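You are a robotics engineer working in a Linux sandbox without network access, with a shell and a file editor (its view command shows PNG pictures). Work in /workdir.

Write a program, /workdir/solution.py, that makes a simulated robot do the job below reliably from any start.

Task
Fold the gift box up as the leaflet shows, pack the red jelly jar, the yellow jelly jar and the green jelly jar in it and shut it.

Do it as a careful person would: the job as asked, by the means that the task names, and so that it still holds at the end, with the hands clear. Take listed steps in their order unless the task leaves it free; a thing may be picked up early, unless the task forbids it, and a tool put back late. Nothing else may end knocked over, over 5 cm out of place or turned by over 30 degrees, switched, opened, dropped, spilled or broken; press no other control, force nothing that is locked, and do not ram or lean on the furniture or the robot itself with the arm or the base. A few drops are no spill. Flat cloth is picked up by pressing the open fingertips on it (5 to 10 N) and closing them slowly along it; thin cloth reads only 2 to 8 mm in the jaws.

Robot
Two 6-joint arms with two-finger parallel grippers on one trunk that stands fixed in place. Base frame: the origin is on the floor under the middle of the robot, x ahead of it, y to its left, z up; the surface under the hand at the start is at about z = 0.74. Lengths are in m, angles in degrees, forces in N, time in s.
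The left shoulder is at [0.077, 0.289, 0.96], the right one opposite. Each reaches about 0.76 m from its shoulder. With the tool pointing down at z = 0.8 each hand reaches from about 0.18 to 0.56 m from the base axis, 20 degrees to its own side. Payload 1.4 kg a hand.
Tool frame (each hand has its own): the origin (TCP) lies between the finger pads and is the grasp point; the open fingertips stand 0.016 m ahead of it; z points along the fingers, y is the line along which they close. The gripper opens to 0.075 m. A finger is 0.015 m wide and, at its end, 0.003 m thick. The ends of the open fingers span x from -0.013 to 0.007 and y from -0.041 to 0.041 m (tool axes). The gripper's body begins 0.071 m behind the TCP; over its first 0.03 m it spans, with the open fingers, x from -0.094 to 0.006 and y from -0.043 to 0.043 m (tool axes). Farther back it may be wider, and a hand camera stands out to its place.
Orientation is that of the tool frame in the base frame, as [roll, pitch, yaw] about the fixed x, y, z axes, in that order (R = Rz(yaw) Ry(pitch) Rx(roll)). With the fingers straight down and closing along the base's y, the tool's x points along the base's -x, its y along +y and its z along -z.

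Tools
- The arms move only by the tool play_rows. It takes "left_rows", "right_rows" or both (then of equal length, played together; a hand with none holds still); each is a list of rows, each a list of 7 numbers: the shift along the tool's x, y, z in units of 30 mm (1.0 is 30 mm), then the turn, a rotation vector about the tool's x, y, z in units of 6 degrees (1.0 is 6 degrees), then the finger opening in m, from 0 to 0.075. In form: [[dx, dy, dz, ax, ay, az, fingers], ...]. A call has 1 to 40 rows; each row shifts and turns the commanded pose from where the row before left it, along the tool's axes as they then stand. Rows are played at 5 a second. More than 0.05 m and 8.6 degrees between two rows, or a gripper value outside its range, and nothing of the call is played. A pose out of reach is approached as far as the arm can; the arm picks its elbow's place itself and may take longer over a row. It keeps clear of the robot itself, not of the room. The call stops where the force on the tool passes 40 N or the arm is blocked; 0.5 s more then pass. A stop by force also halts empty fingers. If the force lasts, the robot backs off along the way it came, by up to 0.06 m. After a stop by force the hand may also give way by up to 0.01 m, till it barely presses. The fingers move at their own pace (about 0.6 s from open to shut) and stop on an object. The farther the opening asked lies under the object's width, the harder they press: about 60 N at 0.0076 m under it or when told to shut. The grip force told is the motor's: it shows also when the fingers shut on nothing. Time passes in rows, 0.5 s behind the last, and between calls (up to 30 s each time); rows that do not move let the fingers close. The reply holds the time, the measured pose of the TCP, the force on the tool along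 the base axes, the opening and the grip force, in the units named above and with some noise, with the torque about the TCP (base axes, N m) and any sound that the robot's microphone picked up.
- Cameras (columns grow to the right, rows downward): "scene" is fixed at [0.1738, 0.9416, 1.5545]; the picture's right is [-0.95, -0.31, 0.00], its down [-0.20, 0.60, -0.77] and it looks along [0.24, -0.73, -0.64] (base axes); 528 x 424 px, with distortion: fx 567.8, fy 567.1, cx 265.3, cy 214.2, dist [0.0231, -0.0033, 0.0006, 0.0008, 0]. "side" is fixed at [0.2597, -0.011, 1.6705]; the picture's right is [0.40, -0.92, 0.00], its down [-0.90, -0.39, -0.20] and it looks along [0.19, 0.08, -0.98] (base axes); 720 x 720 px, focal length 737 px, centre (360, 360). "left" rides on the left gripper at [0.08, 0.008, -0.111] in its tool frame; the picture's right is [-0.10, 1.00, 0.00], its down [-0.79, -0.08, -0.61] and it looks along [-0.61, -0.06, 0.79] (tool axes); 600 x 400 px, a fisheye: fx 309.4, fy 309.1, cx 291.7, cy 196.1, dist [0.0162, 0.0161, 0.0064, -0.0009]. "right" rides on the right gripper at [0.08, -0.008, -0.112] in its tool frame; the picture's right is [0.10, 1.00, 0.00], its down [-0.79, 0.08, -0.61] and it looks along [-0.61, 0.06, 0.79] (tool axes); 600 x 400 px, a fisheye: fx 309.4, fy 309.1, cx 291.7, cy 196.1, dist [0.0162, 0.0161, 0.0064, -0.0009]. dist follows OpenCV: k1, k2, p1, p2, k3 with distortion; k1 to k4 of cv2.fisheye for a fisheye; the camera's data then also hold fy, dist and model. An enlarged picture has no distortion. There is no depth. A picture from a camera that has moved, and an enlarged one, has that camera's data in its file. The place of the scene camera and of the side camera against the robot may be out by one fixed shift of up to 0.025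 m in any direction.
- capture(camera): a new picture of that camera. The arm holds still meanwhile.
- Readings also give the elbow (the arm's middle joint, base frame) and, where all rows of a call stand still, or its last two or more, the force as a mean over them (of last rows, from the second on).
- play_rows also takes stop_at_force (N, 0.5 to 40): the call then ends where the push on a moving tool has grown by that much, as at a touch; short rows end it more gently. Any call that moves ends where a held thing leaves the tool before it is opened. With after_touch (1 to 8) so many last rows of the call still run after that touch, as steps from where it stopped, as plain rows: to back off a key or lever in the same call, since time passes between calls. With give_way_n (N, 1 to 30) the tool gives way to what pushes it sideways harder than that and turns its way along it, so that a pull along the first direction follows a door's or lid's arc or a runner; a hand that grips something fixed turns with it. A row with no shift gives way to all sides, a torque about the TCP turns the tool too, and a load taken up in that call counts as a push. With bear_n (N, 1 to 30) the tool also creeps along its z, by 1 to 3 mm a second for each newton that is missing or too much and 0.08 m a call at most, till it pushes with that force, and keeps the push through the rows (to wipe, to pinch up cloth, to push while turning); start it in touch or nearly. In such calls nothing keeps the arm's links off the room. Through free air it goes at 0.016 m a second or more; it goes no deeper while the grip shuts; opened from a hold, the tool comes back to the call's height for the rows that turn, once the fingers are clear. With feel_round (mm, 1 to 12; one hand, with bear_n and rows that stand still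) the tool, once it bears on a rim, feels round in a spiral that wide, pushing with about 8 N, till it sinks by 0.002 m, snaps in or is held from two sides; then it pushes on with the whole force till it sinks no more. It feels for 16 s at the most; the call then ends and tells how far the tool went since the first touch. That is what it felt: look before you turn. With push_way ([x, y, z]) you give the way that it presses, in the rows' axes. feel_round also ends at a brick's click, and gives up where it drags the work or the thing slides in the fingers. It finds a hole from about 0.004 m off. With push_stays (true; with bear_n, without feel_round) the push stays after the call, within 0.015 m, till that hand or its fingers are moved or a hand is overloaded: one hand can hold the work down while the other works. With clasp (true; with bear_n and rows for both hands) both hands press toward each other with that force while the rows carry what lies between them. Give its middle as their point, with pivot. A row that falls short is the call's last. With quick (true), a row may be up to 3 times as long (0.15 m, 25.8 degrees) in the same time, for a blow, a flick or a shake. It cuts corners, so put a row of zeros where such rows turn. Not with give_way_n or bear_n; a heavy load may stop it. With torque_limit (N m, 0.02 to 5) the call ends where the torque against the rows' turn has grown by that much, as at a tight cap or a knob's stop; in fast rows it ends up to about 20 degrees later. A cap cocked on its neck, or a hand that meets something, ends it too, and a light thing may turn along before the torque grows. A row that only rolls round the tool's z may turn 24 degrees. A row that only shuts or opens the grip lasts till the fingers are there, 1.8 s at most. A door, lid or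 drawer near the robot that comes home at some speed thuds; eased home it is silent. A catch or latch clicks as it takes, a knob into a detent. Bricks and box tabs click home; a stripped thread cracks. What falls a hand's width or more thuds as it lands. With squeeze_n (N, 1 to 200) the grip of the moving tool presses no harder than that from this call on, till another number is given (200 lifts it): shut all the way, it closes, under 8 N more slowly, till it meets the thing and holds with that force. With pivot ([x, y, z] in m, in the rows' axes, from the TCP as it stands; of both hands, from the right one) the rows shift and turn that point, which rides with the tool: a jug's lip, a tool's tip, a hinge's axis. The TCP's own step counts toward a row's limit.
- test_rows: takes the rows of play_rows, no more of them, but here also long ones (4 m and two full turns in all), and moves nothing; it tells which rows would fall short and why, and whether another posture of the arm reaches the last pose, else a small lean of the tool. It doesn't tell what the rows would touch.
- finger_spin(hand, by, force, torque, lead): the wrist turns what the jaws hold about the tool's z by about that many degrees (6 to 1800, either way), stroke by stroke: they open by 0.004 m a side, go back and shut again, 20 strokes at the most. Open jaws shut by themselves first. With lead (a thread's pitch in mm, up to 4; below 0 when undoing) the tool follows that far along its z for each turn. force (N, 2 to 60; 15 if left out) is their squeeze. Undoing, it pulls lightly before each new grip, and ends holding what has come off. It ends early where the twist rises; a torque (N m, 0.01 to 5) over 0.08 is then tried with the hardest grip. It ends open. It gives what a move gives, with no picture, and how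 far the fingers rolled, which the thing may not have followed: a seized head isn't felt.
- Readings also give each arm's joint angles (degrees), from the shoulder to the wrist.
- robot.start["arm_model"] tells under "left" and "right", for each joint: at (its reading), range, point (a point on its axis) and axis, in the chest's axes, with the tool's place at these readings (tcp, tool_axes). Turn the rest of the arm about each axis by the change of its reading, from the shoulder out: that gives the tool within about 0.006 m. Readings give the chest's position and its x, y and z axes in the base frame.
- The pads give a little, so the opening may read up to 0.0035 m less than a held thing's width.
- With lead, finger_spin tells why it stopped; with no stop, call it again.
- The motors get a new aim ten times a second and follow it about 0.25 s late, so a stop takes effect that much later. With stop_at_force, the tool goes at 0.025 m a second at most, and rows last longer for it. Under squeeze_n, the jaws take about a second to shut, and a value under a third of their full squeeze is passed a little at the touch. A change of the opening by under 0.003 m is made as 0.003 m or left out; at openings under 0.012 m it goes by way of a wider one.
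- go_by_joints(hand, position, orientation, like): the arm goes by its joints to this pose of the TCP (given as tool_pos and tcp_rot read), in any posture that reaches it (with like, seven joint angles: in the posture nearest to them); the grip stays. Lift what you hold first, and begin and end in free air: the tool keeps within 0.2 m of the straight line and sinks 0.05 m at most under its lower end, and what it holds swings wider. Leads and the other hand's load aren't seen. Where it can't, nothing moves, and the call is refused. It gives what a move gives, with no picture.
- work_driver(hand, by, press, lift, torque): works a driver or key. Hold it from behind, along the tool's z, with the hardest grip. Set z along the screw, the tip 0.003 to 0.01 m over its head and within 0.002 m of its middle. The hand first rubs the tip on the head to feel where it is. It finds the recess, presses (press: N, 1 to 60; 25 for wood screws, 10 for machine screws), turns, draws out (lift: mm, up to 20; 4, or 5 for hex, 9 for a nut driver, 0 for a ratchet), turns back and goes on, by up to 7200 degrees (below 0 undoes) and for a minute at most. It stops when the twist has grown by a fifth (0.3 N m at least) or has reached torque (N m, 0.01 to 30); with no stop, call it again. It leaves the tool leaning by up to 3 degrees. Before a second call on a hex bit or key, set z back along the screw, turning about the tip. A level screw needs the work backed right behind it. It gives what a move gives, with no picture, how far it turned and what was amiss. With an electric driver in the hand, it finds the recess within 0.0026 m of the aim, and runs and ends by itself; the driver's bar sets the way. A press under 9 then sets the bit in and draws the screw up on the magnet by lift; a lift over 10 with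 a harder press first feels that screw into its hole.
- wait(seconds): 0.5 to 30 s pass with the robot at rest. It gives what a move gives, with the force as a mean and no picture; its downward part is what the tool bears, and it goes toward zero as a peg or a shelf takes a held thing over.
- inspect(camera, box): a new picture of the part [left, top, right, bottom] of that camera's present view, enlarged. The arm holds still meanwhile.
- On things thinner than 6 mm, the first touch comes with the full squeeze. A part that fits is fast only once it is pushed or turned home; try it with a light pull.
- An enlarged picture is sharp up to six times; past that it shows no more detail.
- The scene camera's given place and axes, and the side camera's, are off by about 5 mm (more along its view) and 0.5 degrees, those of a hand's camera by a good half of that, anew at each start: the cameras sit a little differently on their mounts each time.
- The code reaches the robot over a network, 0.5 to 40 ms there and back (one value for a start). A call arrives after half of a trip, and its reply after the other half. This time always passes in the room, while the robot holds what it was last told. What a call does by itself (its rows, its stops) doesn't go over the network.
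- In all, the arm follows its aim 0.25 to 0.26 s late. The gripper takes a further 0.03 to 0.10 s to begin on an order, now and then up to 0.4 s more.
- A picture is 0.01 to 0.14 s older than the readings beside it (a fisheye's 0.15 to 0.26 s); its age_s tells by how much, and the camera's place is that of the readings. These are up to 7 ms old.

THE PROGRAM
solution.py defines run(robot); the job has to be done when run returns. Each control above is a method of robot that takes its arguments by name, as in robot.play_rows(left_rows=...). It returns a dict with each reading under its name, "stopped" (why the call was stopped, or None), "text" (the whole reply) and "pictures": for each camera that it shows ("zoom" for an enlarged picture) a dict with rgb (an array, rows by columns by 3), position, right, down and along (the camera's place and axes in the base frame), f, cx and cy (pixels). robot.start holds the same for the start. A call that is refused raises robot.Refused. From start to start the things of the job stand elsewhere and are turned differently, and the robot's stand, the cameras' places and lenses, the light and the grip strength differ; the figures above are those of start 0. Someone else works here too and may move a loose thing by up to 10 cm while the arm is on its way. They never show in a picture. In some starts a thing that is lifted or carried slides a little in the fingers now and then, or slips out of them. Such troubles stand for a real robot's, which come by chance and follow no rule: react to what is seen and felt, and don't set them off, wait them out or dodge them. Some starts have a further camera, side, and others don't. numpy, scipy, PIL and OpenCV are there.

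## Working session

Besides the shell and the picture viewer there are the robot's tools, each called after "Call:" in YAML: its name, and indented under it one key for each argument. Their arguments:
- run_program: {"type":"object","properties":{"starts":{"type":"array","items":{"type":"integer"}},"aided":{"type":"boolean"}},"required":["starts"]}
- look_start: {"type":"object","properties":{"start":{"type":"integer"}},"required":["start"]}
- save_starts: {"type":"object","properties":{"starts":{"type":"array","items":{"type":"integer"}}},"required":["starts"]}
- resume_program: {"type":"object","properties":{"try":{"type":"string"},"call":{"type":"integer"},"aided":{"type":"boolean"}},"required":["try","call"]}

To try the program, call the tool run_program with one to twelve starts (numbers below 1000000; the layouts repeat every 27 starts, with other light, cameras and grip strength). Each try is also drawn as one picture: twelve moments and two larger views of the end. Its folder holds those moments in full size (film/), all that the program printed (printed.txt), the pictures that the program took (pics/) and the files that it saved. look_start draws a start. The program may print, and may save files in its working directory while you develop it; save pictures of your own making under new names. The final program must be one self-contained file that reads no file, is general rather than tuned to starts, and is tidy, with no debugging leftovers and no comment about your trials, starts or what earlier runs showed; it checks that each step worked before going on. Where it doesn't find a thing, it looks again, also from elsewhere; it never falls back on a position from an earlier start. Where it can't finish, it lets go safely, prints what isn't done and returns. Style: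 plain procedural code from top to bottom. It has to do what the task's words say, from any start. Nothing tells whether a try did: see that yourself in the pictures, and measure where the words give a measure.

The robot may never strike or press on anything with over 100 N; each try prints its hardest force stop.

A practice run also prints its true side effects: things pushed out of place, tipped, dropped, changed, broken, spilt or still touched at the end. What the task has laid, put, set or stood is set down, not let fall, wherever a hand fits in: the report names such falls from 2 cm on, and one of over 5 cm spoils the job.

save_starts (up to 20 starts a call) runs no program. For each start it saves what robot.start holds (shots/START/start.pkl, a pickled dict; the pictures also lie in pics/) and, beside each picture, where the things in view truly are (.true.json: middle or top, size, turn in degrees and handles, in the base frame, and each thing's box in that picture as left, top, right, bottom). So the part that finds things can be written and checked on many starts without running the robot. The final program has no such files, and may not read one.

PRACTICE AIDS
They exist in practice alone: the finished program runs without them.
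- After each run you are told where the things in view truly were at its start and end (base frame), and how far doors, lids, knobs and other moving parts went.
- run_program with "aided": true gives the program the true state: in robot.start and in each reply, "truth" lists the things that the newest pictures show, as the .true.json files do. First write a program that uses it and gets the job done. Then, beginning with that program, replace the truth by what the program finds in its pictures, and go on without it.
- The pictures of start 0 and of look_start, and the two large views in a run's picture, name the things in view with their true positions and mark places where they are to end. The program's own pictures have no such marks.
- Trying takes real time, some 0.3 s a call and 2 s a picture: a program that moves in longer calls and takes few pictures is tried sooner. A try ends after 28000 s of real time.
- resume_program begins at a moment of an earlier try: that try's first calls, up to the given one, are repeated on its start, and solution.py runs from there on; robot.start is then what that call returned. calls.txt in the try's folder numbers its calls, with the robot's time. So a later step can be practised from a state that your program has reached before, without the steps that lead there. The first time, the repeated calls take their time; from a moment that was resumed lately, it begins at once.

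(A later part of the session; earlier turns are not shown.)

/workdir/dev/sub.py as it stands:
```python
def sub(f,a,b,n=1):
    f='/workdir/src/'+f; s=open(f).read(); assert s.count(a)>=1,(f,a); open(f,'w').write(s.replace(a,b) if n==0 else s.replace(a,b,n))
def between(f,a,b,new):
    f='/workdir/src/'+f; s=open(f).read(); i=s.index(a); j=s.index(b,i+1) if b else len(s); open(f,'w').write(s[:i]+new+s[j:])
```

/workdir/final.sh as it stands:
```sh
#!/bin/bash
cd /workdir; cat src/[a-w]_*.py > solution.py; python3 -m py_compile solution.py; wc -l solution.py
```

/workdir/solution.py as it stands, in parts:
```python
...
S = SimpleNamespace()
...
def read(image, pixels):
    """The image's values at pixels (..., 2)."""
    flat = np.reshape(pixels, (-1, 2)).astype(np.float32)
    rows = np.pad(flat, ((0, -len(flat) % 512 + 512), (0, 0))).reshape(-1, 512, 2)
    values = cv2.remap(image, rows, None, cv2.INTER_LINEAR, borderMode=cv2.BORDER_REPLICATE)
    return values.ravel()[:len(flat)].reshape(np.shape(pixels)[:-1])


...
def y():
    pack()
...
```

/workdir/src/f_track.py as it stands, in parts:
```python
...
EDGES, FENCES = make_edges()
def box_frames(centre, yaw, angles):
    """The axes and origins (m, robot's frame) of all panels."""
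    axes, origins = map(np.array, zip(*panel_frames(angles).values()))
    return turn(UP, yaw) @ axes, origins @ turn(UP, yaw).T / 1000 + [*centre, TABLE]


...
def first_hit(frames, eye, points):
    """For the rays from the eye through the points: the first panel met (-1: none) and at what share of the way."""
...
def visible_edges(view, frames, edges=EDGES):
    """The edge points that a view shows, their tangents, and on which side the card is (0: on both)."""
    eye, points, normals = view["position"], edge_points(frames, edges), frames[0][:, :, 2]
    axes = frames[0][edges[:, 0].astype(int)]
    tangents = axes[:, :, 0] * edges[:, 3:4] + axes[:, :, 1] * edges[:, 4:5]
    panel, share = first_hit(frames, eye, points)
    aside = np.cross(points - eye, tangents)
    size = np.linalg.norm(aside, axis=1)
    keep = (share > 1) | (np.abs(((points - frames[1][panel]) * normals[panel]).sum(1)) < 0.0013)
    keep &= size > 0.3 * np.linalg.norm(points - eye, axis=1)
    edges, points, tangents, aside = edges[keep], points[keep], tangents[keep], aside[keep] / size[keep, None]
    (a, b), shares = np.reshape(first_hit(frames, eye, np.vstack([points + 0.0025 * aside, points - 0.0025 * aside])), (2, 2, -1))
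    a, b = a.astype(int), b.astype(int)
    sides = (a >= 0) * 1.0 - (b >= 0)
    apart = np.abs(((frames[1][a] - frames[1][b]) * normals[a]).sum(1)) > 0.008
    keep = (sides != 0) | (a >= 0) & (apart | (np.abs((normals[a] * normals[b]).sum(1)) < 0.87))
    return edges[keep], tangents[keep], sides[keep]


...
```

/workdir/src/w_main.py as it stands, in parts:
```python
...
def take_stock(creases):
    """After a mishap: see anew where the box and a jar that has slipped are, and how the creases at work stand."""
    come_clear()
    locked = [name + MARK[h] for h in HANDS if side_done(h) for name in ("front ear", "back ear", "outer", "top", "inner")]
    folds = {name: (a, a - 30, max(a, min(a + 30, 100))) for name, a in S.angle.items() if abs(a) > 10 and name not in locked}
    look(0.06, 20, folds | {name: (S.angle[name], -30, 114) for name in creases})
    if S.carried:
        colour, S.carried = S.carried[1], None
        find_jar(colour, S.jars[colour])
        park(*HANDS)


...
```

```bash
cd /workdir && ./final.sh && cp -r src src_bak8 && python3 - <<'EOF'
import ast,re,builtins
src=open('solution.py').read(); t=ast.parse(src)
defs=[]
for n in t.body:
    if isinstance(n,(ast.FunctionDef,ast.ClassDef)): defs.append(n.name)
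    elif isinstance(n,ast.Assign):
        for x in n.targets:
            defs+= [y.id for y in ast.walk(x) if isinstance(y,ast.Name)]
    elif isinstance(n,(ast.Import,ast.ImportFrom)): defs+=[a.asname or a.name for a in n.names]
loads=[n.id for n in ast.walk(t) if isinstance(n,ast.Name) and isinstance(n.ctx,ast.Load)]
print('unused',[d for d in defs if d not in loads]); print('dups',{d for d in defs if defs.count(d)>1})
allstores={n.id for n in ast.walk(t) if isinstance(n,ast.Name) and isinstance(n.ctx,ast.Store)}|{a.arg for n in ast.walk(t) if isinstance(n,ast.arguments) for a in n.args+n.kwonlyargs+[x for x in (n.vararg,n.kwarg) if x]}|{n.name for n in ast.walk(t) if isinstance(n,(ast.FunctionDef,ast.ExceptHandler)) and n.name}
print('undefined',set(loads)-set(defs)-allstores-set(dir(builtins)))
for f in ast.walk(t):
    if isinstance(f,ast.FunctionDef):
        L={n.id for n in ast.walk(f) if isinstance(n,ast.Name) and isinstance(n.ctx,ast.Load)}
        St={n.id for n in ast.walk(f) if isinstance(n,ast.Name) and isinstance(n.ctx,ast.Store)}|{a.arg for a in f.args.args}
        if St-L-{'_'}: print(f.name,'unused locals',St-L-{'_'})
print('long',[(i+1,len(l)) for i,l in enumerate(src.split('\n')) if len(l)>125])
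print('io',re.findall(r'open\(|pickle|truth|imwrite|TODO|debug',src))
print([l for l in src.split('\n') if '#' in l])
EOF
sed -n '/^def card_in_the_way/,/^def holds_jar/p;/^def pack_jar/,/^# ----/p' solution.py
```

```text
1883 solution.py
unused ['run']
dups set()
undefined set()
visible_edges unused locals {'shares'}
long [(662, 130), (1758, 126)]
io []
['# ---------------------------------------------------------------- the arms', '# ---------------------------------------------------------------- the blank', '# In mm, from the middle of the base: x along the long walls, y toward the lid, z up from the table.', '# ---------------------------------------------------------------- cameras', "# ---------------------------------------------------------------- fitting a model's edges to pictures", '# ---------------------------------------------------------------- seeing the box', '# ---------------------------------------------------------------- calibrating the arms on the flat blank', '# ---------------------------------------------------------------- seeing the jars', '# ---------------------------------------------------------------- sliding the flat blank over the table', '# ---------------------------------------------------------------- the front and back walls', '# ---------------------------------------------------------------- the ears and the side walls', "# The way round each upright flap: at its angles, the push, the y of the point pushed and the hand's stance.", '# ---------------------------------------------------------------- handling the jars', '# ---------------------------------------------------------------- the lid', '# ---------------------------------------------------------------- the job']
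def card_in_the_way(points):
    """Whether card that stands up would be met by coming down from above to these points."""
    card = edge_points(box_frames(S.centre, S.yaw, S.angle), EDGES)
    high = card[:, 2] > np.maximum(points[:, 2:] - 0.03, TABLE + 0.04)
    return (high & (cdist(points[:, :2], card[:, :2]) < 0.032)).any()


def jar_axes(hand, colour, middle, tilt, gap=JAR_GAP):
    """Tool axes with a given lean that reach a jar's place and keep fingers and camera off other things, or None."""
    best, radial = (-np.inf, None), bearing(middle - S.arm[hand].point[0])
    for off in (0, 15, -15, 30, -30, 45, -45, 60, -60, 80, -80):
        R, room = lean(radial + off, tilt, radial + off), 0.01
        hull = middle + (HULL - jar_point(R)) @ R.T
        for other in obstacles(colour):
            ahead, aside, _ = np.abs((other - middle) @ turn(UP, radial + off))
            room = min(room, np.hypot(max(ahead - 0.02, 0), aside - gap / 2 - 0.003) - JAR - 0.006)
            if hull[0, 2] < TABLE + 0.075 and apart(hull[0], other) < 0.055:
                room = -np.inf
        if room > best[0] + 0.001 and not card_in_the_way(hull) and reaches(hand, middle, R, jar_point(R)):
            best = room, R
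    return best[1]


def holds_jar(hand):
def pack_jar(colour):
    """Carry a jar in over the box's right end, stand it there and see that it stands."""
    R, gate = stance("right", 0, PACKING_LEAN, 0), on_box(210, -25, 100)
    play({"right": [at_jar("right", gate, R, 0.04, JAR_GAP)]}, step=0.04)
    axes = jar_axes("right", colour, S.jars[colour], PACKING_LEAN)
    if axes is None or not hover_over_jar("right", colour, axes):
        return
    slot = free_slot(colour)
    x = in_box(slot)[0]
    take_jar("right", colour, axes)
    play({"right": [at_jar("right", p, R) for p in (gate, on_box(x + 60, -20, 100), on_box(x, -6, 95))]})
    set_jar_down("right", colour, slot, R)
    play({"right": [at_jar("right", on_box(x + 30, -15, 110), R, 0, JAR_GAP)]}, hold=SETTLE)
    seen = spot_jar(wrist_view("right"), colour, slot, 0.03)
    play({"right": [at_jar("right", gate, R, 0.01, JAR_GAP)]})
    if seen is None:
        find_jar(colour, slot)
    look()

# ---------------------------------------------------------------- the lid
```

```bash
cd /workdir && cat > /tmp/e5.py <<'EOF'
exec(open('/workdir/dev/sub.py').read())
sub('f_track.py','''    (a, b), shares = np.reshape(first_hit(frames, eye, np.vstack([points + 0.0025 * aside, points - 0.0025 * aside])), (2, 2, -1))
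    a, b = a.astype(int), b.astype(int)
''','''    a, b = first_hit(frames, eye, np.vstack([points + 0.0025 * aside, points - 0.0025 * aside]))[0].reshape(2, -1)
''')
sub('f_track.py','    apart = np.abs(','    stepped = np.abs(')
sub('f_track.py','(apart | (np.abs(','(stepped | (np.abs(')
sub('w_main.py','''    folds = {name: (a, a - 30, max(a, min(a + 30, 100))) for name, a in S.angle.items() if abs(a) > 10 and name not in locked}''',
'''    folds = {name: (a, a - 30, max(a, min(a + 30, 100))) for name, a in S.angle.items()
             if abs(a) > 10 and name not in locked}''')
EOF
python3 /tmp/e5.py && ./final.sh && python3 - <<'EOF'
import importlib.util,numpy as np,pickle
def ld(p):
    s=importlib.util.spec_from_file_location('m',p); m=importlib.util.module_from_spec(s); s.loader.exec_module(m); return m
a,b=ld('solution.py'),ld('old/solution_run122.py'); rng=np.random.default_rng(0)
for i in range(30):
    ang={n:rng.uniform(0,90) for n in a.PANELS}; v={'position':rng.uniform([0,-.5,.9],[.8,.5,1.3])}
    ra,rb=(m.visible_edges(v,m.box_frames(np.array([.4,0]),20,ang)) for m in (a,b))
    assert all(np.array_equal(x,y) for x,y in zip(ra,rb))
print('same', a.visible_edges(v,a.box_frames(np.array([.4,0]),20,ang),a.EDGES[:0])[0].shape)
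EOF
cp solution.py old/solution_run132.py; rm -rf src_bak8; cp -r src src_bak8
```

```text
1883 solution.py
same (0, 5)
```

Call:
run_program:
  starts: [560,562,563,564,565,541,544,547,550,553,556,558]

```text
start 560: the program ran to its end; ended at 1177 s after 615 calls; force stops 0; side effects: none; picture: runs/132_start560/film.png
truly, at the start (base frame, m): gift box middle [0.42, 0.295, 0.741], turned -139.0 degrees; red jelly jar middle [0.553, -0.087, 0.761], turned 157.0 degrees; gift box inside top [0.422, 0.292, 0.742], turned -139.0 degrees; yellow jelly jar middle [0.472, -0.103, 0.761], turned 60.0 degrees; green jelly jar middle [0.385, -0.138, 0.761], turned -92.0 degrees; gift box right inner wall middle [0.283, 0.175, 0.741], turned to -0.0 degrees (shut 90.0, open 0.0); gift box right wall top middle [0.306, 0.195, 0.741], turned to -0.0 degrees (shut 90.0, open 0.0); gift box right outer wall middle [0.33, 0.216, 0.741], turned to -0.0 degrees (shut 90.0, open 0.0); gift box right front ear middle [0.285, 0.281, 0.741], turned to -0.0 degrees (shut 90.0, open 0.0); gift box right back ear middle [0.389, 0.163, 0.741], turned to -0.0 degrees (shut 90.0, open 0.0); gift box right lid wing middle [0.447, 0.106, 0.741], turned to -0.0 degrees (shut 90.0, open 0.0); gift box front wall middle [0.367, 0.355, 0.741], turned to -0.0 degrees (shut 90.0, open 0.0); gift box back wall middle [0.473, 0.235, 0.741], turned to -0.0 degrees (shut 90.0, open 0.0); gift box lid middle [0.525, 0.176, 0.741], turned to 0.0 degrees (shut 90.0, open 0.0); gift box tuck flap middle [0.575, 0.119, 0.741], turned to 0.0 degrees (shut 90.0, open 0.0); gift box left outer wall middle [0.51, 0.374, 0.741], turned to -0.0 degrees (shut 90.0, open 0.0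)
truly, at the end (base frame, m): gift box middle [0.416, 0.043, 0.741], turned -88.0 degrees; red jelly jar middle [0.417, 0.086, 0.763], turned -166.0 degrees; yellow jelly jar middle [0.416, 0.044, 0.763], turned 126.0 degrees; green jelly jar middle [0.417, -0.002, 0.763], turned -27.0 degrees; gift box left wall top middle [0.412, 0.132, 0.799], turned to 87.8 degrees (shut 90.0, open 0.0); gift box left front ear middle [0.383, 0.131, 0.769], turned to 89.5 degrees (shut 90.0, open 0.0); gift box left outer wall middle [0.412, 0.134, 0.77], turned to 89.5 degrees (shut 90.0, open 0.0); gift box left inner wall middle [0.412, 0.129, 0.771], turned to 91.4 degrees (shut 90.0, open 0.0); gift box left lid wing middle [0.412, 0.123, 0.776], turned to 99.1 degrees (shut 90.0, open 0.0); gift box left back ear middle [0.44, 0.133, 0.768], turned to 89.5 degrees (shut 90.0, open 0.0); gift box right wall top middle [0.419, -0.045, 0.799], turned to 90.4 degrees (shut 90.0, open 0.0); gift box right front ear middle [0.39, -0.046, 0.769], turned to 89.4 degrees (shut 90.0, open 0.0); gift box lid middle [0.415, 0.043, 0.797], turned to 91.1 degrees (shut 90.0, open 0.0); gift box front wall middle [0.364, 0.041, 0.77], turned to 89.1 degrees (shut 90.0, open 0.0); gift box tuck flap middle [0.366, 0.042, 0.769], turned to 88.5 degrees (shut 90.0, open 0.0); gift box right outer wall middle [0.419, -0.048, 0.77], turned to 89.5 degrees (shut 90.0, open 0.0)
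truly, parts that move: gift box right inner wall turns from 90 (shut) to 0 (open) degrees: -0 at the start, -0 to 108.4 on the way, 88.9 at the end; gift box right wall top turns from 90 (shut) to 0 (open) degrees: -0 at the start, -0 to 100 on the way, 90.4 at the end; gift box right outer wall turns from 90 (shut) to 0 (open) degrees: -0 at the start, -0.6 to 89.8 on the way, 89.5 at the end; gift box right front ear turns from 90 (shut) to 0 (open) degrees: -0 at the start, -20.5 to 166.5 on the way, 89.4 at the end; gift box right back ear turns from 90 (shut) to 0 (open) degrees: -0 at the start, -21 to 160.9 on the way, 89.5 at the end; gift box right lid wing turns from 90 (shut) to 0 (open) degrees: -0 at the start, -0 to 172 on the way, 99.1 at the end; gift box front wall turns from 90 (shut) to 0 (open) degrees: -0 at the start, -0 to 146.6 on the way, 89.1 at the end; gift box back wall turns from 90 (shut) to 0 (open) degrees: -0 at the start, -0.2 to 149.7 on the way, 91.3 at the end
The box is folded, packed and shut.

start 562: the program ran to its end; ended at 1223 s after 636 calls; force stops 0; side effects: none; picture: runs/132_start562/film.png
truly, at the start (base frame, m): gift box middle [0.447, 0.056, 0.741], turned -126.0 degrees; red jelly jar middle [0.582, -0.149, 0.763], turned -95.0 degrees; gift box inside top [0.45, 0.053, 0.742], turned -126.0 degrees; yellow jelly jar middle [0.348, -0.142, 0.763], turned -157.0 degrees; green jelly jar middle [0.623, -0.027, 0.763], turned -88.0 degrees; gift box right inner wall middle [0.34, -0.091, 0.741], turned to -0.0 degrees (shut 90.0, open 0.0); gift box right wall top middle [0.358, -0.067, 0.741], turned to -0.1 degrees (shut 90.0, open 0.0); gift box front wall middle [0.383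, 0.102, 0.741], turned to -0.0 degrees (shut 90.0, open 0.0); gift box right front ear middle [0.319, 0.012, 0.741], turned to -0.0 degrees (shut 90.0, open 0.0); gift box right outer wall middle [0.376, -0.041, 0.741], turned to 0.0 degrees (shut 90.0, open 0.0); gift box right back ear middle [0.445, -0.08, 0.741], turned to 0.0 degrees (shut 90.0, open 0.0); gift box left front ear middle [0.449, 0.191, 0.741], turned to -0.0 degrees (shut 90.0, open 0.0); gift box right lid wing middle [0.515, -0.123, 0.741], turned to 0.0 degrees (shut 90.0, open 0.0); gift box left outer wall middle [0.518, 0.153, 0.741], turned to -0.0 degrees (shut 90.0, open 0.0); gift box back wall middle [0.512, 0.008, 0.741], turned to 0.0 degrees (shut 90.0, open 0.0); gift box left wall top middle [0.536, 0.178, 0.741], turned to -0.0 degrees (shut 90.0, open 0.0)
truly, at the end (base frame, m): gift box middle [0.399, 0.043, 0.741], turned -88.0 degrees; red jelly jar middle [0.396, 0.089, 0.763], turned -9.0 degrees; gift box inside top [0.403, 0.044, 0.742], turned -88.0 degrees; yellow jelly jar middle [0.397, 0.046, 0.763], turned -64.0 degrees; green jelly jar middle [0.396, -0.006, 0.763], turned -42.0 degrees; gift box left wall top middle [0.395, 0.132, 0.799], turned to 89.4 degrees (shut 90.0, open 0.0); gift box left front ear middle [0.366, 0.131, 0.769], turned to 89.4 degrees (shut 90.0, open 0.0); gift box left outer wall middle [0.395, 0.134, 0.77], turned to 89.5 degrees (shut 90.0, open 0.0); gift box left inner wall middle [0.395, 0.129, 0.771], turned to 89.9 degrees (shut 90.0, open 0.0); gift box left lid wing middle [0.395, 0.122, 0.776], turned to 99.0 degrees (shut 90.0, open 0.0); gift box left back ear middle [0.423, 0.133, 0.768], turned to 89.5 degrees (shut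 90.0, open 0.0); gift box right wall top middle [0.402, -0.045, 0.799], turned to 89.9 degrees (shut 90.0, open 0.0); gift box right front ear middle [0.373, -0.046, 0.769], turned to 89.4 degrees (shut 90.0, open 0.0); gift box lid middle [0.399, 0.043, 0.797], turned to 91.1 degrees (shut 90.0, open 0.0); gift box front wall middle [0.347, 0.041, 0.77], turned to 89.1 degrees (shut 90.0, open 0.0); gift box tuck flap middle [0.349, 0.041, 0.769], turned to 88.5 degrees (shut 90.0, open 0.0)
truly, parts that move: gift box right inner wall turns from 90 (shut) to 0 (open) degrees: -0 at the start, -0 to 108.9 on the way, 89.4 at the end; gift box right wall top turns from 90 (shut) to 0 (open) degrees: -0.1 at the start, -0.1 to 100.2 on the way, 89.9 at the end; gift box front wall turns from 90 (shut) to 0 (open) degrees: -0 at the start, -0 to 145.8 on the way, 89.1 at the end; gift box right front ear turns from 90 (shut) to 0 (open) degrees: -0 at the start, -18 to 167.8 on the way, 89.4 at the end; gift box right outer wall turns from 90 (shut) to 0 (open) degrees: 0 at the start, 0 to 90 on the way, 89.5 at the end; gift box right back ear turns from 90 (shut) to 0 (open) degrees: 0 at the start, -16.8 to 162.8 on the way, 89.5 at the end; gift box left front ear turns from 90 (shut) to 0 (open) degrees: -0 at the start, -18 to 167.8 on the way, 89.4 at the end; gift box right lid wing turns from 90 (shut) to 0 (open) degrees: 0 at the start, 0 to 172 on the way, 99 at the end
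The box is folded, packed and shut.

start 563: the program ran to its end; ended at 1178 s after 610 calls; force stops 0; side effects: none; picture: runs/132_start563/film.png
truly, at the start (base frame, m): gift box middle [0.412, 0.128, 0.741], turned -95.0 degrees; red jelly jar middle [0.345, -0.113, 0.761], turned 53.0 degrees; gift box inside top [0.416, 0.128, 0.742], turned -95.0 degrees; yellow jelly jar middle [0.459, -0.099, 0.761], turned -148.0 degrees; green jelly jar middle [0.479, -0.187, 0.761], turned 122.0 degrees; gift box front wall middle [0.333, 0.134, 0.741], turned to -0.0 degrees (shut 90.0, open 0.0); gift box left front ear middle [0.343, 0.245, 0.741], turned to -0.0 degrees (shut 90.0, open 0.0); gift box right front ear middle [0.325, 0.024, 0.741], turned to -0.0 degrees (shut 90.0, open 0.0); gift box left outer wall middle [0.422, 0.247, 0.741], turned to 0.0 degrees (shut 90.0, open 0.0); gift box right outer wall middle [0.402, 0.008, 0.741], turned to 0.0 degrees (shut 90.0, open 0.0); gift box left wall top middle [0.424, 0.279, 0.741], turned to -0.0 degrees (shut 90.0, open 0.0); gift box right wall top middle [0.399, -0.023, 0.741], turned to -0.0 degrees (shut 90.0, open 0.0); gift box back wall middle [0.492, 0.121, 0.741], turned to 0.0 degrees (shut 90.0, open 0.0); gift box left inner wall middle [0.427, 0.309, 0.741], turned to -0.0 degrees (shut 90.0, open 0.0); gift box right inner wall middle [0.397, -0.053, 0.741], turned to -0.0 degrees (shut 90.0, open 0.0); gift box left back ear middle [0.499, 0.232, 0.741], turned to -0.0 degrees (shut 90.0, open 0.0)
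truly, at the end (base frame, m): gift box middle [0.412, 0.036, 0.741], turned -87.0 degrees; red jelly jar middle [0.407, 0.083, 0.763], turned 69.0 degrees; gift box inside top [0.416, 0.037, 0.742], turned -87.0 degrees; yellow jelly jar middle [0.412, 0.04, 0.763], turned -81.0 degrees; green jelly jar middle [0.413, -0.009, 0.763], turned -157.0 degrees; gift box left wall top middle [0.407, 0.125, 0.799], turned to 89.1 degrees (shut 90.0, open 0.0); gift box left front ear middle [0.378, 0.123, 0.769], turned to 89.4 degrees (shut 90.0, open 0.0); gift box left outer wall middle [0.407, 0.127, 0.77], turned to 89.5 degrees (shut 90.0, open 0.0); gift box left inner wall middle [0.408, 0.122, 0.771], turned to 90.2 degrees (shut 90.0, open 0.0); gift box left lid wing middle [0.408, 0.115, 0.776], turned to 99.1 degrees (shut 90.0, open 0.0); gift box left back ear middle [0.436, 0.126, 0.768], turned to 89.5 degrees (shut 90.0, open 0.0); gift box right wall top middle [0.416, -0.052, 0.799], turned to 88.6 degrees (shut 90.0, open 0.0); gift box right front ear middle [0.387, -0.054, 0.769], turned to 89.4 degrees (shut 90.0, open 0.0); gift box right outer wall middle [0.416, -0.055, 0.77], turned to 89.5 degrees (shut 90.0, open 0.0); gift box right inner wall middle [0.416, -0.049, 0.771], turned to 90.7 degrees (shut 90.0, open 0.0); gift box lid middle [0.412, 0.036, 0.797], turned to 91.1 degrees (shut 90.0, open 0.0)
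truly, parts that move: gift box front wall turns from 90 (shut) to 0 (open) degrees: -0 at the start, -0 to 145 on the way, 89.1 at the end; gift box left front ear turns from 90 (shut) to 0 (open) degrees: -0 at the start, -14.3 to 167.4 on the way, 89.4 at the end; gift box right front ear turns from 90 (shut) to 0 (open) degrees: -0 at the start, -14.3 to 167.6 on the way, 89.4 at the end; gift box left outer wall turns from 90 (shut) to 0 (open) degrees: 0 at the start, 0 to 90.2 on the way, 89.5 at the end; gift box right outer wall turns from 90 (shut) to 0 (open) degrees: 0 at the start, -2.7 to 90.1 on the way, 89.5 at the end; gift box left wall top turns from 90 (shut) to 0 (open) degrees: -0 at the start, -0 to 99.7 on the way, 89.1 at the end; gift box right wall top turns from 90 (shut) to 0 (open) degrees: -0 at the start, -0 to 100.4 on the way, 88.6 at the end; gift box back wall turns from 90 (shut) to 0 (open) degrees: 0 at the start, -0.2 to 146.9 on the way, 91.3 at the end
Trying again, as the right hand missed the green jar.
The box is folded, packed and shut.

start 564: the program ran to its end; ended at 1195 s after 628 calls; force stops 0; side effects: none; picture: runs/132_start564/film.png
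truly, at the start (base frame, m): gift box middle [0.437, 0.171, 0.741], turned -113.0 degrees; red jelly jar middle [0.408, -0.134, 0.761], turned 66.0 degrees; gift box inside top [0.441, 0.17, 0.742], turned -113.0 degrees; yellow jelly jar middle [0.536, -0.126, 0.761], turned 106.0 degrees; green jelly jar middle [0.62, -0.15, 0.761], turned -114.0 degrees; gift box right front ear middle [0.322, 0.101, 0.741], turned to -0.0 degrees (shut 90.0, open 0.0); gift box front wall middle [0.364, 0.203, 0.741], turned to 0.0 degrees (shut 90.0, open 0.0); gift box right outer wall middle [0.39, 0.061, 0.741], turned to -0.0 degrees (shut 90.0, open 0.0); gift box right wall top middle [0.378, 0.032, 0.741], turned to -0.0 degrees (shut 90.0, open 0.0); gift box right inner wall middle [0.365, 0.004, 0.741], turned to -0.0 degrees (shut 90.0, open 0.0); gift box right back ear middle [0.466, 0.039, 0.741], turned to 0.0 degrees (shut 90.0, open 0.0); gift box left front ear middle [0.409, 0.304, 0.741], turned to -0.0 degrees (shut 90.0, open 0.0); gift box back wall middle [0.511, 0.14, 0.741], turned to -0.0 degrees (shut 90.0, open 0.0); gift box left outer wall middle [0.484, 0.282, 0.741], turned to -0.0 degrees (shut 90.0, open 0.0); gift box left wall top middle [0.497, 0.31, 0.741], turned to -0.0 degrees (shut 90.0, open 0.0); gift box right lid wing middle [0.543, 0.013, 0.741], turned to 0.0 degrees (shut 90.0, open 0.0)
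truly, at the end (base frame, m): gift box middle [0.41, 0.042, 0.741], turned -87.0 degrees; red jelly jar middle [0.408, 0.089, 0.763], turned 106.0 degrees; yellow jelly jar middle [0.41, 0.045, 0.763], turned 163.0 degrees; green jelly jar middle [0.412, -0.002, 0.763], turned -36.0 degrees; gift box left wall top middle [0.406, 0.131, 0.799], turned to 88.5 degrees (shut 90.0, open 0.0); gift box left front ear middle [0.376, 0.129, 0.769], turned to 89.4 degrees (shut 90.0, open 0.0); gift box left outer wall middle [0.405, 0.133, 0.77], turned to 89.5 degrees (shut 90.0, open 0.0); gift box left inner wall middle [0.406, 0.128, 0.771], turned to 90.8 degrees (shut 90.0, open 0.0); gift box left lid wing middle [0.406, 0.121, 0.776], turned to 99.1 degrees (shut 90.0, open 0.0); gift box left back ear middle [0.434, 0.132, 0.768], turned to 89.5 degrees (shut 90.0, open 0.0); gift box right wall top middle [0.415, -0.046, 0.799], turned to 88.5 degrees (shut 90.0, open 0.0); gift box right front ear middle [0.386, -0.048, 0.769], turned to 89.4 degrees (shut 90.0, open 0.0); gift box right outer wall middle [0.415, -0.049, 0.77], turned to 89.5 degrees (shut 90.0, open 0.0); gift box right inner wall middle [0.415, -0.043, 0.771], turned to 90.8 degrees (shut 90.0, open 0.0); gift box lid middle [0.41, 0.042, 0.797], turned to 91.1 degrees (shut 90.0, open 0.0); gift box front wall middle [0.359, 0.04, 0.77], turned to 89.1 degrees (shut 90.0, open 0.0)
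truly, parts that move: gift box right front ear turns from 90 (shut) to 0 (open) degrees: -0 at the start, -27.7 to 166.2 on the way, 89.4 at the end; gift box front wall turns from 90 (shut) to 0 (open) degrees: 0 at the start, 0 to 149.7 on the way, 89.1 at the end; gift box right outer wall turns from 90 (shut) to 0 (open) degrees: -0 at the start, -1.4 to 90 on the way, 89.5 at the end; gift box right wall top turns from 90 (shut) to 0 (open) degrees: -0 at the start, -0 to 100.5 on the way, 88.5 at the end; gift box right inner wall turns from 90 (shut) to 0 (open) degrees: -0 at the start, -0 to 107.8 on the way, 90.8 at the end; gift box right back ear turns from 90 (shut) to 0 (open) degrees: 0 at the start, -20 to 156.7 on the way, 89.5 at the end; gift box left front ear turns from 90 (shut) to 0 (open) degrees: -0 at the start, -27.7 to 167.4 on the way, 89.4 at the end; gift box back wall turns from 90 (shut) to 0 (open) degrees: -0 at the start, -0.1 to 149.4 on the way, 91.3 at the end
Trying again, as the right hand missed the red jar.
The box is folded, packed and shut.

start 565: the program ran to its end; ended at 1026 s after 527 calls; force stops 0; side effects: none; picture: runs/132_start565/film.png
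truly, at the start (base frame, m): gift box middle [0.516, 0.064, 0.741], turned 2.0 degrees; red jelly jar middle [0.421, -0.15, 0.761], turned 63.0 degrees; gift box inside top [0.516, 0.068, 0.742], turned 2.0 degrees; yellow jelly jar middle [0.527, -0.191, 0.761], turned 3.0 degrees; green jelly jar middle [0.592, -0.12, 0.761], turned -48.0 degrees; gift box left front ear middle [0.407, -0.017, 0.741], turned to -0.0 degrees (shut 90.0, open 0.0); gift box left inner wall middle [0.334, 0.059, 0.741], turned to -0.0 degrees (shut 90.0, open 0.0); gift box left wall top middle [0.364, 0.06, 0.741], turned to -0.0 degrees (shut 90.0, open 0.0); gift box left outer wall middle [0.396, 0.061, 0.741], turned to 0.0 degrees (shut 90.0, open 0.0); gift box left back ear middle [0.403, 0.139, 0.741], turned to -0.0 degrees (shut 90.0, open 0.0); gift box front wall middle [0.518, -0.016, 0.741], turned to -0.0 degrees (shut 90.0, open 0.0); gift box left lid wing middle [0.407, 0.221, 0.741], turned to -0.0 degrees (shut 90.0, open 0.0); gift box back wall middle [0.514, 0.144, 0.741], turned to 0.0 degrees (shut 90.0, open 0.0); gift box lid middle [0.511, 0.223, 0.741], turned to -0.0 degrees (shut 90.0, open 0.0); gift box right front ear middle [0.628, -0.011, 0.741], turned to -0.0 degrees (shut 90.0, open 0.0); gift box tuck flap middle [0.509, 0.299, 0.741], turned to 0.0 degrees (shut 90.0, open 0.0)
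truly, at the end (base frame, m): gift box middle [0.406, 0.045, 0.741], turned -86.0 degrees; red jelly jar middle [0.4, 0.094, 0.763], turned 165.0 degrees; gift box inside top [0.41, 0.046, 0.742], turned -86.0 degrees; yellow jelly jar middle [0.404, 0.046, 0.763], turned 84.0 degrees; green jelly jar middle [0.407, -0.004, 0.763], turned 27.0 degrees; gift box left wall top middle [0.4, 0.134, 0.799], turned to 88.1 degrees (shut 90.0, open 0.0); gift box left front ear middle [0.371, 0.132, 0.769], turned to 89.4 degrees (shut 90.0, open 0.0); gift box left outer wall middle [0.4, 0.136, 0.77], turned to 89.5 degrees (shut 90.0, open 0.0); gift box left inner wall middle [0.4, 0.131, 0.771], turned to 91.2 degrees (shut 90.0, open 0.0); gift box left lid wing middle [0.4, 0.124, 0.776], turned to 99.0 degrees (shut 90.0, open 0.0); gift box left back ear middle [0.428, 0.136, 0.768], turned to 89.5 degrees (shut 90.0, open 0.0); gift box right wall top middle [0.411, -0.043, 0.799], turned to 89.0 degrees (shut 90.0, open 0.0); cross bar middle [0.458, 0.689, 0.748], turned 0.0 degrees; gift box right front ear middle [0.382, -0.045, 0.769], turned to 89.4 degrees (shut 90.0, open 0.0); gift box lid middle [0.405, 0.045, 0.797], turned to 91.1 degrees (shut 90.0, open 0.0); gift box front wall middle [0.354, 0.042, 0.77], turned to 89.1 degrees (shut 90.0, open 0.0)
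truly, parts that move: gift box left front ear turns from 90 (shut) to 0 (open) degrees: -0 at the start, -20.7 to 167.6 on the way, 89.4 at the end; gift box left inner wall turns from 90 (shut) to 0 (open) degrees: -0 at the start, -0 to 105.7 on the way, 91.2 at the end; gift box left wall top turns from 90 (shut) to 0 (open) degrees: -0 at the start, -0 to 101.1 on the way, 88.1 at the end; gift box left outer wall turns from 90 (shut) to 0 (open) degrees: 0 at the start, -0.1 to 90.1 on the way, 89.5 at the end; gift box left back ear turns from 90 (shut) to 0 (open) degrees: -0 at the start, -16.8 to 169.3 on the way, 89.5 at the end; gift box front wall turns from 90 (shut) to 0 (open) degrees: -0 at the start, -0 to 146.7 on the way, 89.1 at the end; gift box left lid wing turns from 90 (shut) to 0 (open) degrees: -0 at the start, -0 to 172 on the way, 99 at the end; gift box back wall turns from 90 (shut) to 0 (open) degrees: 0 at the start, -0.2 to 148.3 on the way, 91.3 at the end
The box is folded, packed and shut.

start 541: the program ran to its end; ended at 1133 s after 589 calls; force stops 0; side effects: none; picture: runs/132_start541/film.png
truly, at the start (base frame, m): gift box middle [0.377, 0.115, 0.741], turned -95.0 degrees; red jelly jar middle [0.525, -0.103, 0.761], turned 81.0 degrees; gift box inside top [0.381, 0.115, 0.742], turned -95.0 degrees; yellow jelly jar middle [0.586, -0.174, 0.761], turned -56.0 degrees; green jelly jar middle [0.445, -0.146, 0.761], turned 115.0 degrees; gift box front wall middle [0.298, 0.122, 0.741], turned to -0.0 degrees (shut 90.0, open 0.0); gift box right front ear middle [0.29, 0.011, 0.741], turned to -0.0 degrees (shut 90.0, open 0.0); gift box left front ear middle [0.308, 0.232, 0.741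], turned to -0.0 degrees (shut 90.0, open 0.0); gift box right outer wall middle [0.368, -0.004, 0.741], turned to -0.0 degrees (shut 90.0, open 0.0); gift box back wall middle [0.457, 0.109, 0.741], turned to -0.0 degrees (shut 90.0, open 0.0); gift box left outer wall middle [0.387, 0.235, 0.741], turned to -0.0 degrees (shut 90.0, open 0.0); gift box right wall top middle [0.365, -0.035, 0.741], turned to -0.0 degrees (shut 90.0, open 0.0); gift box left wall top middle [0.389, 0.266, 0.741], turned to -0.0 degrees (shut 90.0, open 0.0); gift box right back ear middle [0.447, -0.001, 0.741], turned to 0.0 degrees (shut 90.0, open 0.0); gift box left back ear middle [0.464, 0.22, 0.741], turned to 0.0 degrees (shut 90.0, open 0.0); gift box right inner wall middle [0.363, -0.066, 0.741], turned to -0.0 degrees (shut 90.0, open 0.0)
truly, at the end (base frame, m): gift box middle [0.408, 0.032, 0.741], turned -90.0 degrees; red jelly jar middle [0.408, 0.08, 0.763], turned 104.0 degrees; gift box inside top [0.412, 0.032, 0.742], turned -90.0 degrees; yellow jelly jar middle [0.408, 0.037, 0.763], turned 21.0 degrees; green jelly jar middle [0.409, -0.016, 0.763], turned -176.0 degrees; gift box left wall top middle [0.408, 0.12, 0.799], turned to 89.5 degrees (shut 90.0, open 0.0); gift box left front ear middle [0.378, 0.12, 0.769], turned to 89.4 degrees (shut 90.0, open 0.0); gift box left outer wall middle [0.408, 0.123, 0.77], turned to 89.5 degrees (shut 90.0, open 0.0); gift box left inner wall middle [0.408, 0.117, 0.771], turned to 89.8 degrees (shut 90.0, open 0.0); gift box left lid wing middle [0.407, 0.111, 0.776], turned to 99.1 degrees (shut 90.0, open 0.0); gift box left back ear middle [0.436, 0.12, 0.768], turned to 89.5 degrees (shut 90.0, open 0.0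); gift box right wall top middle [0.409, -0.057, 0.799], turned to 89.7 degrees (shut 90.0, open 0.0); gift box right front ear middle [0.379, -0.057, 0.769], turned to 89.4 degrees (shut 90.0, open 0.0); gift box lid middle [0.408, 0.032, 0.797], turned to 91.1 degrees (shut 90.0, open 0.0); gift box right outer wall middle [0.409, -0.059, 0.77], turned to 89.5 degrees (shut 90.0, open 0.0); gift box front wall middle [0.357, 0.031, 0.77], turned to 89.1 degrees (shut 90.0, open 0.0)
truly, parts that move: gift box front wall turns from 90 (shut) to 0 (open) degrees: -0 at the start, -0 to 147.7 on the way, 89.1 at the end; gift box right front ear turns from 90 (shut) to 0 (open) degrees: -0 at the start, -23.7 to 167 on the way, 89.4 at the end; gift box left front ear turns from 90 (shut) to 0 (open) degrees: -0 at the start, -23.7 to 166.8 on the way, 89.4 at the end; gift box right outer wall turns from 90 (shut) to 0 (open) degrees: -0 at the start, -0.2 to 89.9 on the way, 89.5 at the end; gift box back wall turns from 90 (shut) to 0 (open) degrees: -0 at the start, -0.3 to 150.2 on the way, 91.3 at the end; gift box left outer wall turns from 90 (shut) to 0 (open) degrees: -0 at the start, -0.2 to 90.1 on the way, 89.5 at the end; gift box right wall top turns from 90 (shut) to 0 (open) degrees: -0 at the start, -0 to 100.1 on the way, 89.7 at the end; gift box left wall top turns from 90 (shut) to 0 (open) degrees: -0 at the start, -0.1 to 100.5 on the way, 89.5 at the end
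The box is folded, packed and shut.

start 544: the program ran to its end; ended at 1072 s after 547 calls; force stops 0; side effects: none; picture: runs/132_start544/film.png
truly, at the start (base frame, m): gift box middle [0.389, -0.029, 0.741], turned -40.0 degrees; red jelly jar middle [0.326, -0.259, 0.761], turned 175.0 degrees; gift box inside top [0.392, -0.026, 0.742], turned -40.0 degrees; yellow jelly jar middle [0.422, -0.205, 0.761], turned 176.0 degrees; green jelly jar middle [0.387, -0.308, 0.761], turned 79.0 degrees; gift box left outer wall middle [0.298, 0.049, 0.741], turned to 0.0 degrees (shut 90.0, open 0.0); gift box left wall top middle [0.274, 0.069, 0.741], turned to -0.0 degrees (shut 90.0, open 0.0); gift box left front ear middle [0.254, -0.017, 0.741], turned to -0.0 degrees (shut 90.0, open 0.0); gift box left inner wall middle [0.251, 0.089, 0.741], turned to -0.0 degrees (shut 90.0, open 0.0); gift box left back ear middle [0.356, 0.103, 0.741], turned to 0.0 degrees (shut 90.0, open 0.0); gift box front wall middle [0.338, -0.09, 0.741], turned to 0.0 degrees (shut 90.0, open 0.0); gift box back wall middle [0.441, 0.032, 0.741], turned to -0.0 degrees (shut 90.0, open 0.0); gift box right front ear middle [0.423, -0.16, 0.741], turned to 0.2 degrees (shut 90.0, open 0.0); gift box left lid wing middle [0.414, 0.16, 0.741], turned to -0.0 degrees (shut 90.0, open 0.0); gift box lid middle [0.492, 0.092, 0.741], turned to 0.1 degrees (shut 90.0, open 0.0); gift box right outer wall middle [0.481, -0.106, 0.741], turned to -0.0 degrees (shut 90.0, open 0.0)
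truly, at the end (base frame, m): gift box middle [0.406, 0.041, 0.741], turned -90.0 degrees; red jelly jar middle [0.404, 0.088, 0.763], turned -147.0 degrees; gift box inside top [0.41, 0.041, 0.742], turned -90.0 degrees; yellow jelly jar middle [0.403, 0.045, 0.763], turned -109.0 degrees; green jelly jar middle [0.405, -0.005, 0.763], turned 169.0 degrees; gift box left wall top middle [0.405, 0.13, 0.799], turned to 89.8 degrees (shut 90.0, open 0.0); gift box left front ear middle [0.376, 0.13, 0.769], turned to 89.5 degrees (shut 90.0, open 0.0); gift box left outer wall middle [0.405, 0.132, 0.77], turned to 89.5 degrees (shut 90.0, open 0.0); cross bar middle [0.408, 0.639, 0.748], turned 0.0 degrees; gift box left inner wall middle [0.405, 0.127, 0.771], turned to 89.5 degrees (shut 90.0, open 0.0); gift box left lid wing middle [0.405, 0.12, 0.776], turned to 98.9 degrees (shut 90.0, open 0.0); gift box left back ear middle [0.433, 0.13, 0.768], turned to 89.5 degrees (shut 90.0, open 0.0); gift box right wall top middle [0.407, -0.048, 0.799], turned to 89.8 degrees (shut 90.0, open 0.0); gift box lid middle [0.406, 0.041, 0.797], turned to 91.1 degrees (shut 90.0, open 0.0); gift box front wall middle [0.354, 0.041, 0.77], turned to 89.1 degrees (shut 90.0, open 0.0); gift box tuck flap middle [0.356, 0.041, 0.769], turned to 88.5 degrees (shut 90.0, open 0.0)
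truly, parts that move: gift box left outer wall turns from 90 (shut) to 0 (open) degrees: 0 at the start, 0 to 90 on the way, 89.5 at the end; gift box left wall top turns from 90 (shut) to 0 (open) degrees: -0 at the start, -0 to 100.5 on the way, 89.8 at the end; gift box left front ear turns from 90 (shut) to 0 (open) degrees: -0 at the start, -25.8 to 167.2 on the way, 89.5 at the end; gift box left inner wall turns from 90 (shut) to 0 (open) degrees: -0 at the start, -0 to 100.5 on the way, 89.5 at the end; gift box left back ear turns from 90 (shut) to 0 (open) degrees: 0 at the start, -25.5 to 170.5 on the way, 89.5 at the end; gift box front wall turns from 90 (shut) to 0 (open) degrees: 0 at the start, 0 to 148.5 on the way, 89.1 at the end; gift box back wall turns from 90 (shut) to 0 (open) degrees: -0 at the start, -0.2 to 151.3 on the way, 91.3 at the end; gift box right front ear turns from 90 (shut) to 0 (open) degrees: 0.2 at the start, -25.8 to 165.7 on the way, 89.4 at the end
The box is folded, packed and shut.

start 547: the program ran to its end; ended at 1085 s after 551 calls; force stops 2, the hardest at 40 N; side effects: none; picture: runs/132_start547/film.png
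truly, at the start (base frame, m): gift box middle [0.503, 0.073, 0.741], turned 0.0 degrees; red jelly jar middle [0.437, -0.158, 0.761], turned -177.0 degrees; gift box inside top [0.503, 0.077, 0.742], turned 0.0 degrees; yellow jelly jar middle [0.372, -0.193, 0.761], turned -75.0 degrees; green jelly jar middle [0.565, -0.156, 0.761], turned 11.0 degrees; gift box left inner wall middle [0.321, 0.073, 0.741], turned to -0.0 degrees (shut 90.0, open 0.0); gift box left wall top middle [0.352, 0.073, 0.741], turned to -0.0 degrees (shut 90.0, open 0.0); gift box left outer wall middle [0.383, 0.073, 0.741], turned to 0.0 degrees (shut 90.0, open 0.0); gift box left back ear middle [0.393, 0.151, 0.741], turned to -0.0 degrees (shut 90.0, open 0.0); gift box left front ear middle [0.392, -0.005, 0.741], turned to -0.0 degrees (shut 90.0, open 0.0); gift box left lid wing middle [0.4, 0.233, 0.741], turned to -0.0 degrees (shut 90.0, open 0.0); gift box back wall middle [0.503, 0.153, 0.741], turned to 0.0 degrees (shut 90.0, open 0.0); gift box front wall middle [0.503, -0.007, 0.741], turned to -0.0 degrees (shut 90.0, open 0.0); gift box lid middle [0.504, 0.232, 0.741], turned to -0.0 degrees (shut 90.0, open 0.0); gift box tuck flap middle [0.504, 0.307, 0.741], turned to 0.0 degrees (shut 90.0, open 0.0)
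truly, at the end (base frame, m): gift box middle [0.407, 0.038, 0.741], turned -88.0 degrees; red jelly jar middle [0.402, 0.084, 0.763], turned -106.0 degrees; gift box inside top [0.411, 0.038, 0.742], turned -88.0 degrees; yellow jelly jar middle [0.405, 0.037, 0.763], turned -48.0 degrees; green jelly jar middle [0.406, -0.01, 0.763], turned 87.0 degrees; gift box left wall top middle [0.404, 0.127, 0.799], turned to 88.7 degrees (shut 90.0, open 0.0); gift box left front ear middle [0.375, 0.126, 0.769], turned to 89.5 degrees (shut 90.0, open 0.0); gift box left outer wall middle [0.404, 0.129, 0.77], turned to 89.5 degrees (shut 90.0, open 0.0); gift box left inner wall middle [0.404, 0.124, 0.771], turned to 90.6 degrees (shut 90.0, open 0.0); gift box left lid wing middle [0.404, 0.117, 0.776], turned to 99.1 degrees (shut 90.0, open 0.0); gift box left back ear middle [0.432, 0.127, 0.768], turned to 89.5 degrees (shut 90.0, open 0.0); cross bar middle [0.408, 0.689, 0.748], turned 0.0 degrees; gift box right wall top middle [0.409, -0.051, 0.799], turned to 89.5 degrees (shut 90.0, open 0.0); gift box right front ear middle [0.38, -0.051, 0.769], turned to 89.5 degrees (shut 90.0, open 0.0); gift box right outer wall middle [0.409, -0.053, 0.77], turned to 89.5 degrees (shut 90.0, open 0.0); gift box right inner wall middle [0.409, -0.048, 0.771], turned to 89.8 degrees (shut 90.0, open 0.0)
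truly, parts that move: gift box left inner wall turns from 90 (shut) to 0 (open) degrees: -0 at the start, -0.1 to 104.2 on the way, 90.6 at the end; gift box left wall top turns from 90 (shut) to 0 (open) degrees: -0 at the start, -0.1 to 100.3 on the way, 88.7 at the end; gift box left outer wall turns from 90 (shut) to 0 (open) degrees: 0 at the start, 0 to 90.2 on the way, 89.5 at the end; gift box left back ear turns from 90 (shut) to 0 (open) degrees: -0 at the start, -15.3 to 172 on the way, 89.5 at the end; gift box left front ear turns from 90 (shut) to 0 (open) degrees: -0 at the start, -22 to 167.3 on the way, 89.5 at the end; gift box left lid wing turns from 90 (shut) to 0 (open) degrees: -0 at the start, -0 to 172 on the way, 99.1 at the end; gift box back wall turns from 90 (shut) to 0 (open) degrees: 0 at the start, -0.2 to 148 on the way, 91.3 at the end; gift box front wall turns from 90 (shut) to 0 (open) degrees: -0 at the start, -0 to 147.1 on the way, 89.1 at the end
Trying again, as a move was cut short (stopped in row 7 (left hand): the force on the tool passed its limit at 40 N (the readings are from after the stop); the commanded pose is now the measured one).
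Trying again, as a move was cut short (stopped in row 10 (left hand): the force on the tool passed its limit at 40 N (the readings are from after the stop); the commanded pose is now the measured one).
The box is folded, packed and shut.

start 550: the program ran to its end; ended at 1168 s after 600 calls; force stops 0; side effects: none; picture: runs/132_start550/film.png
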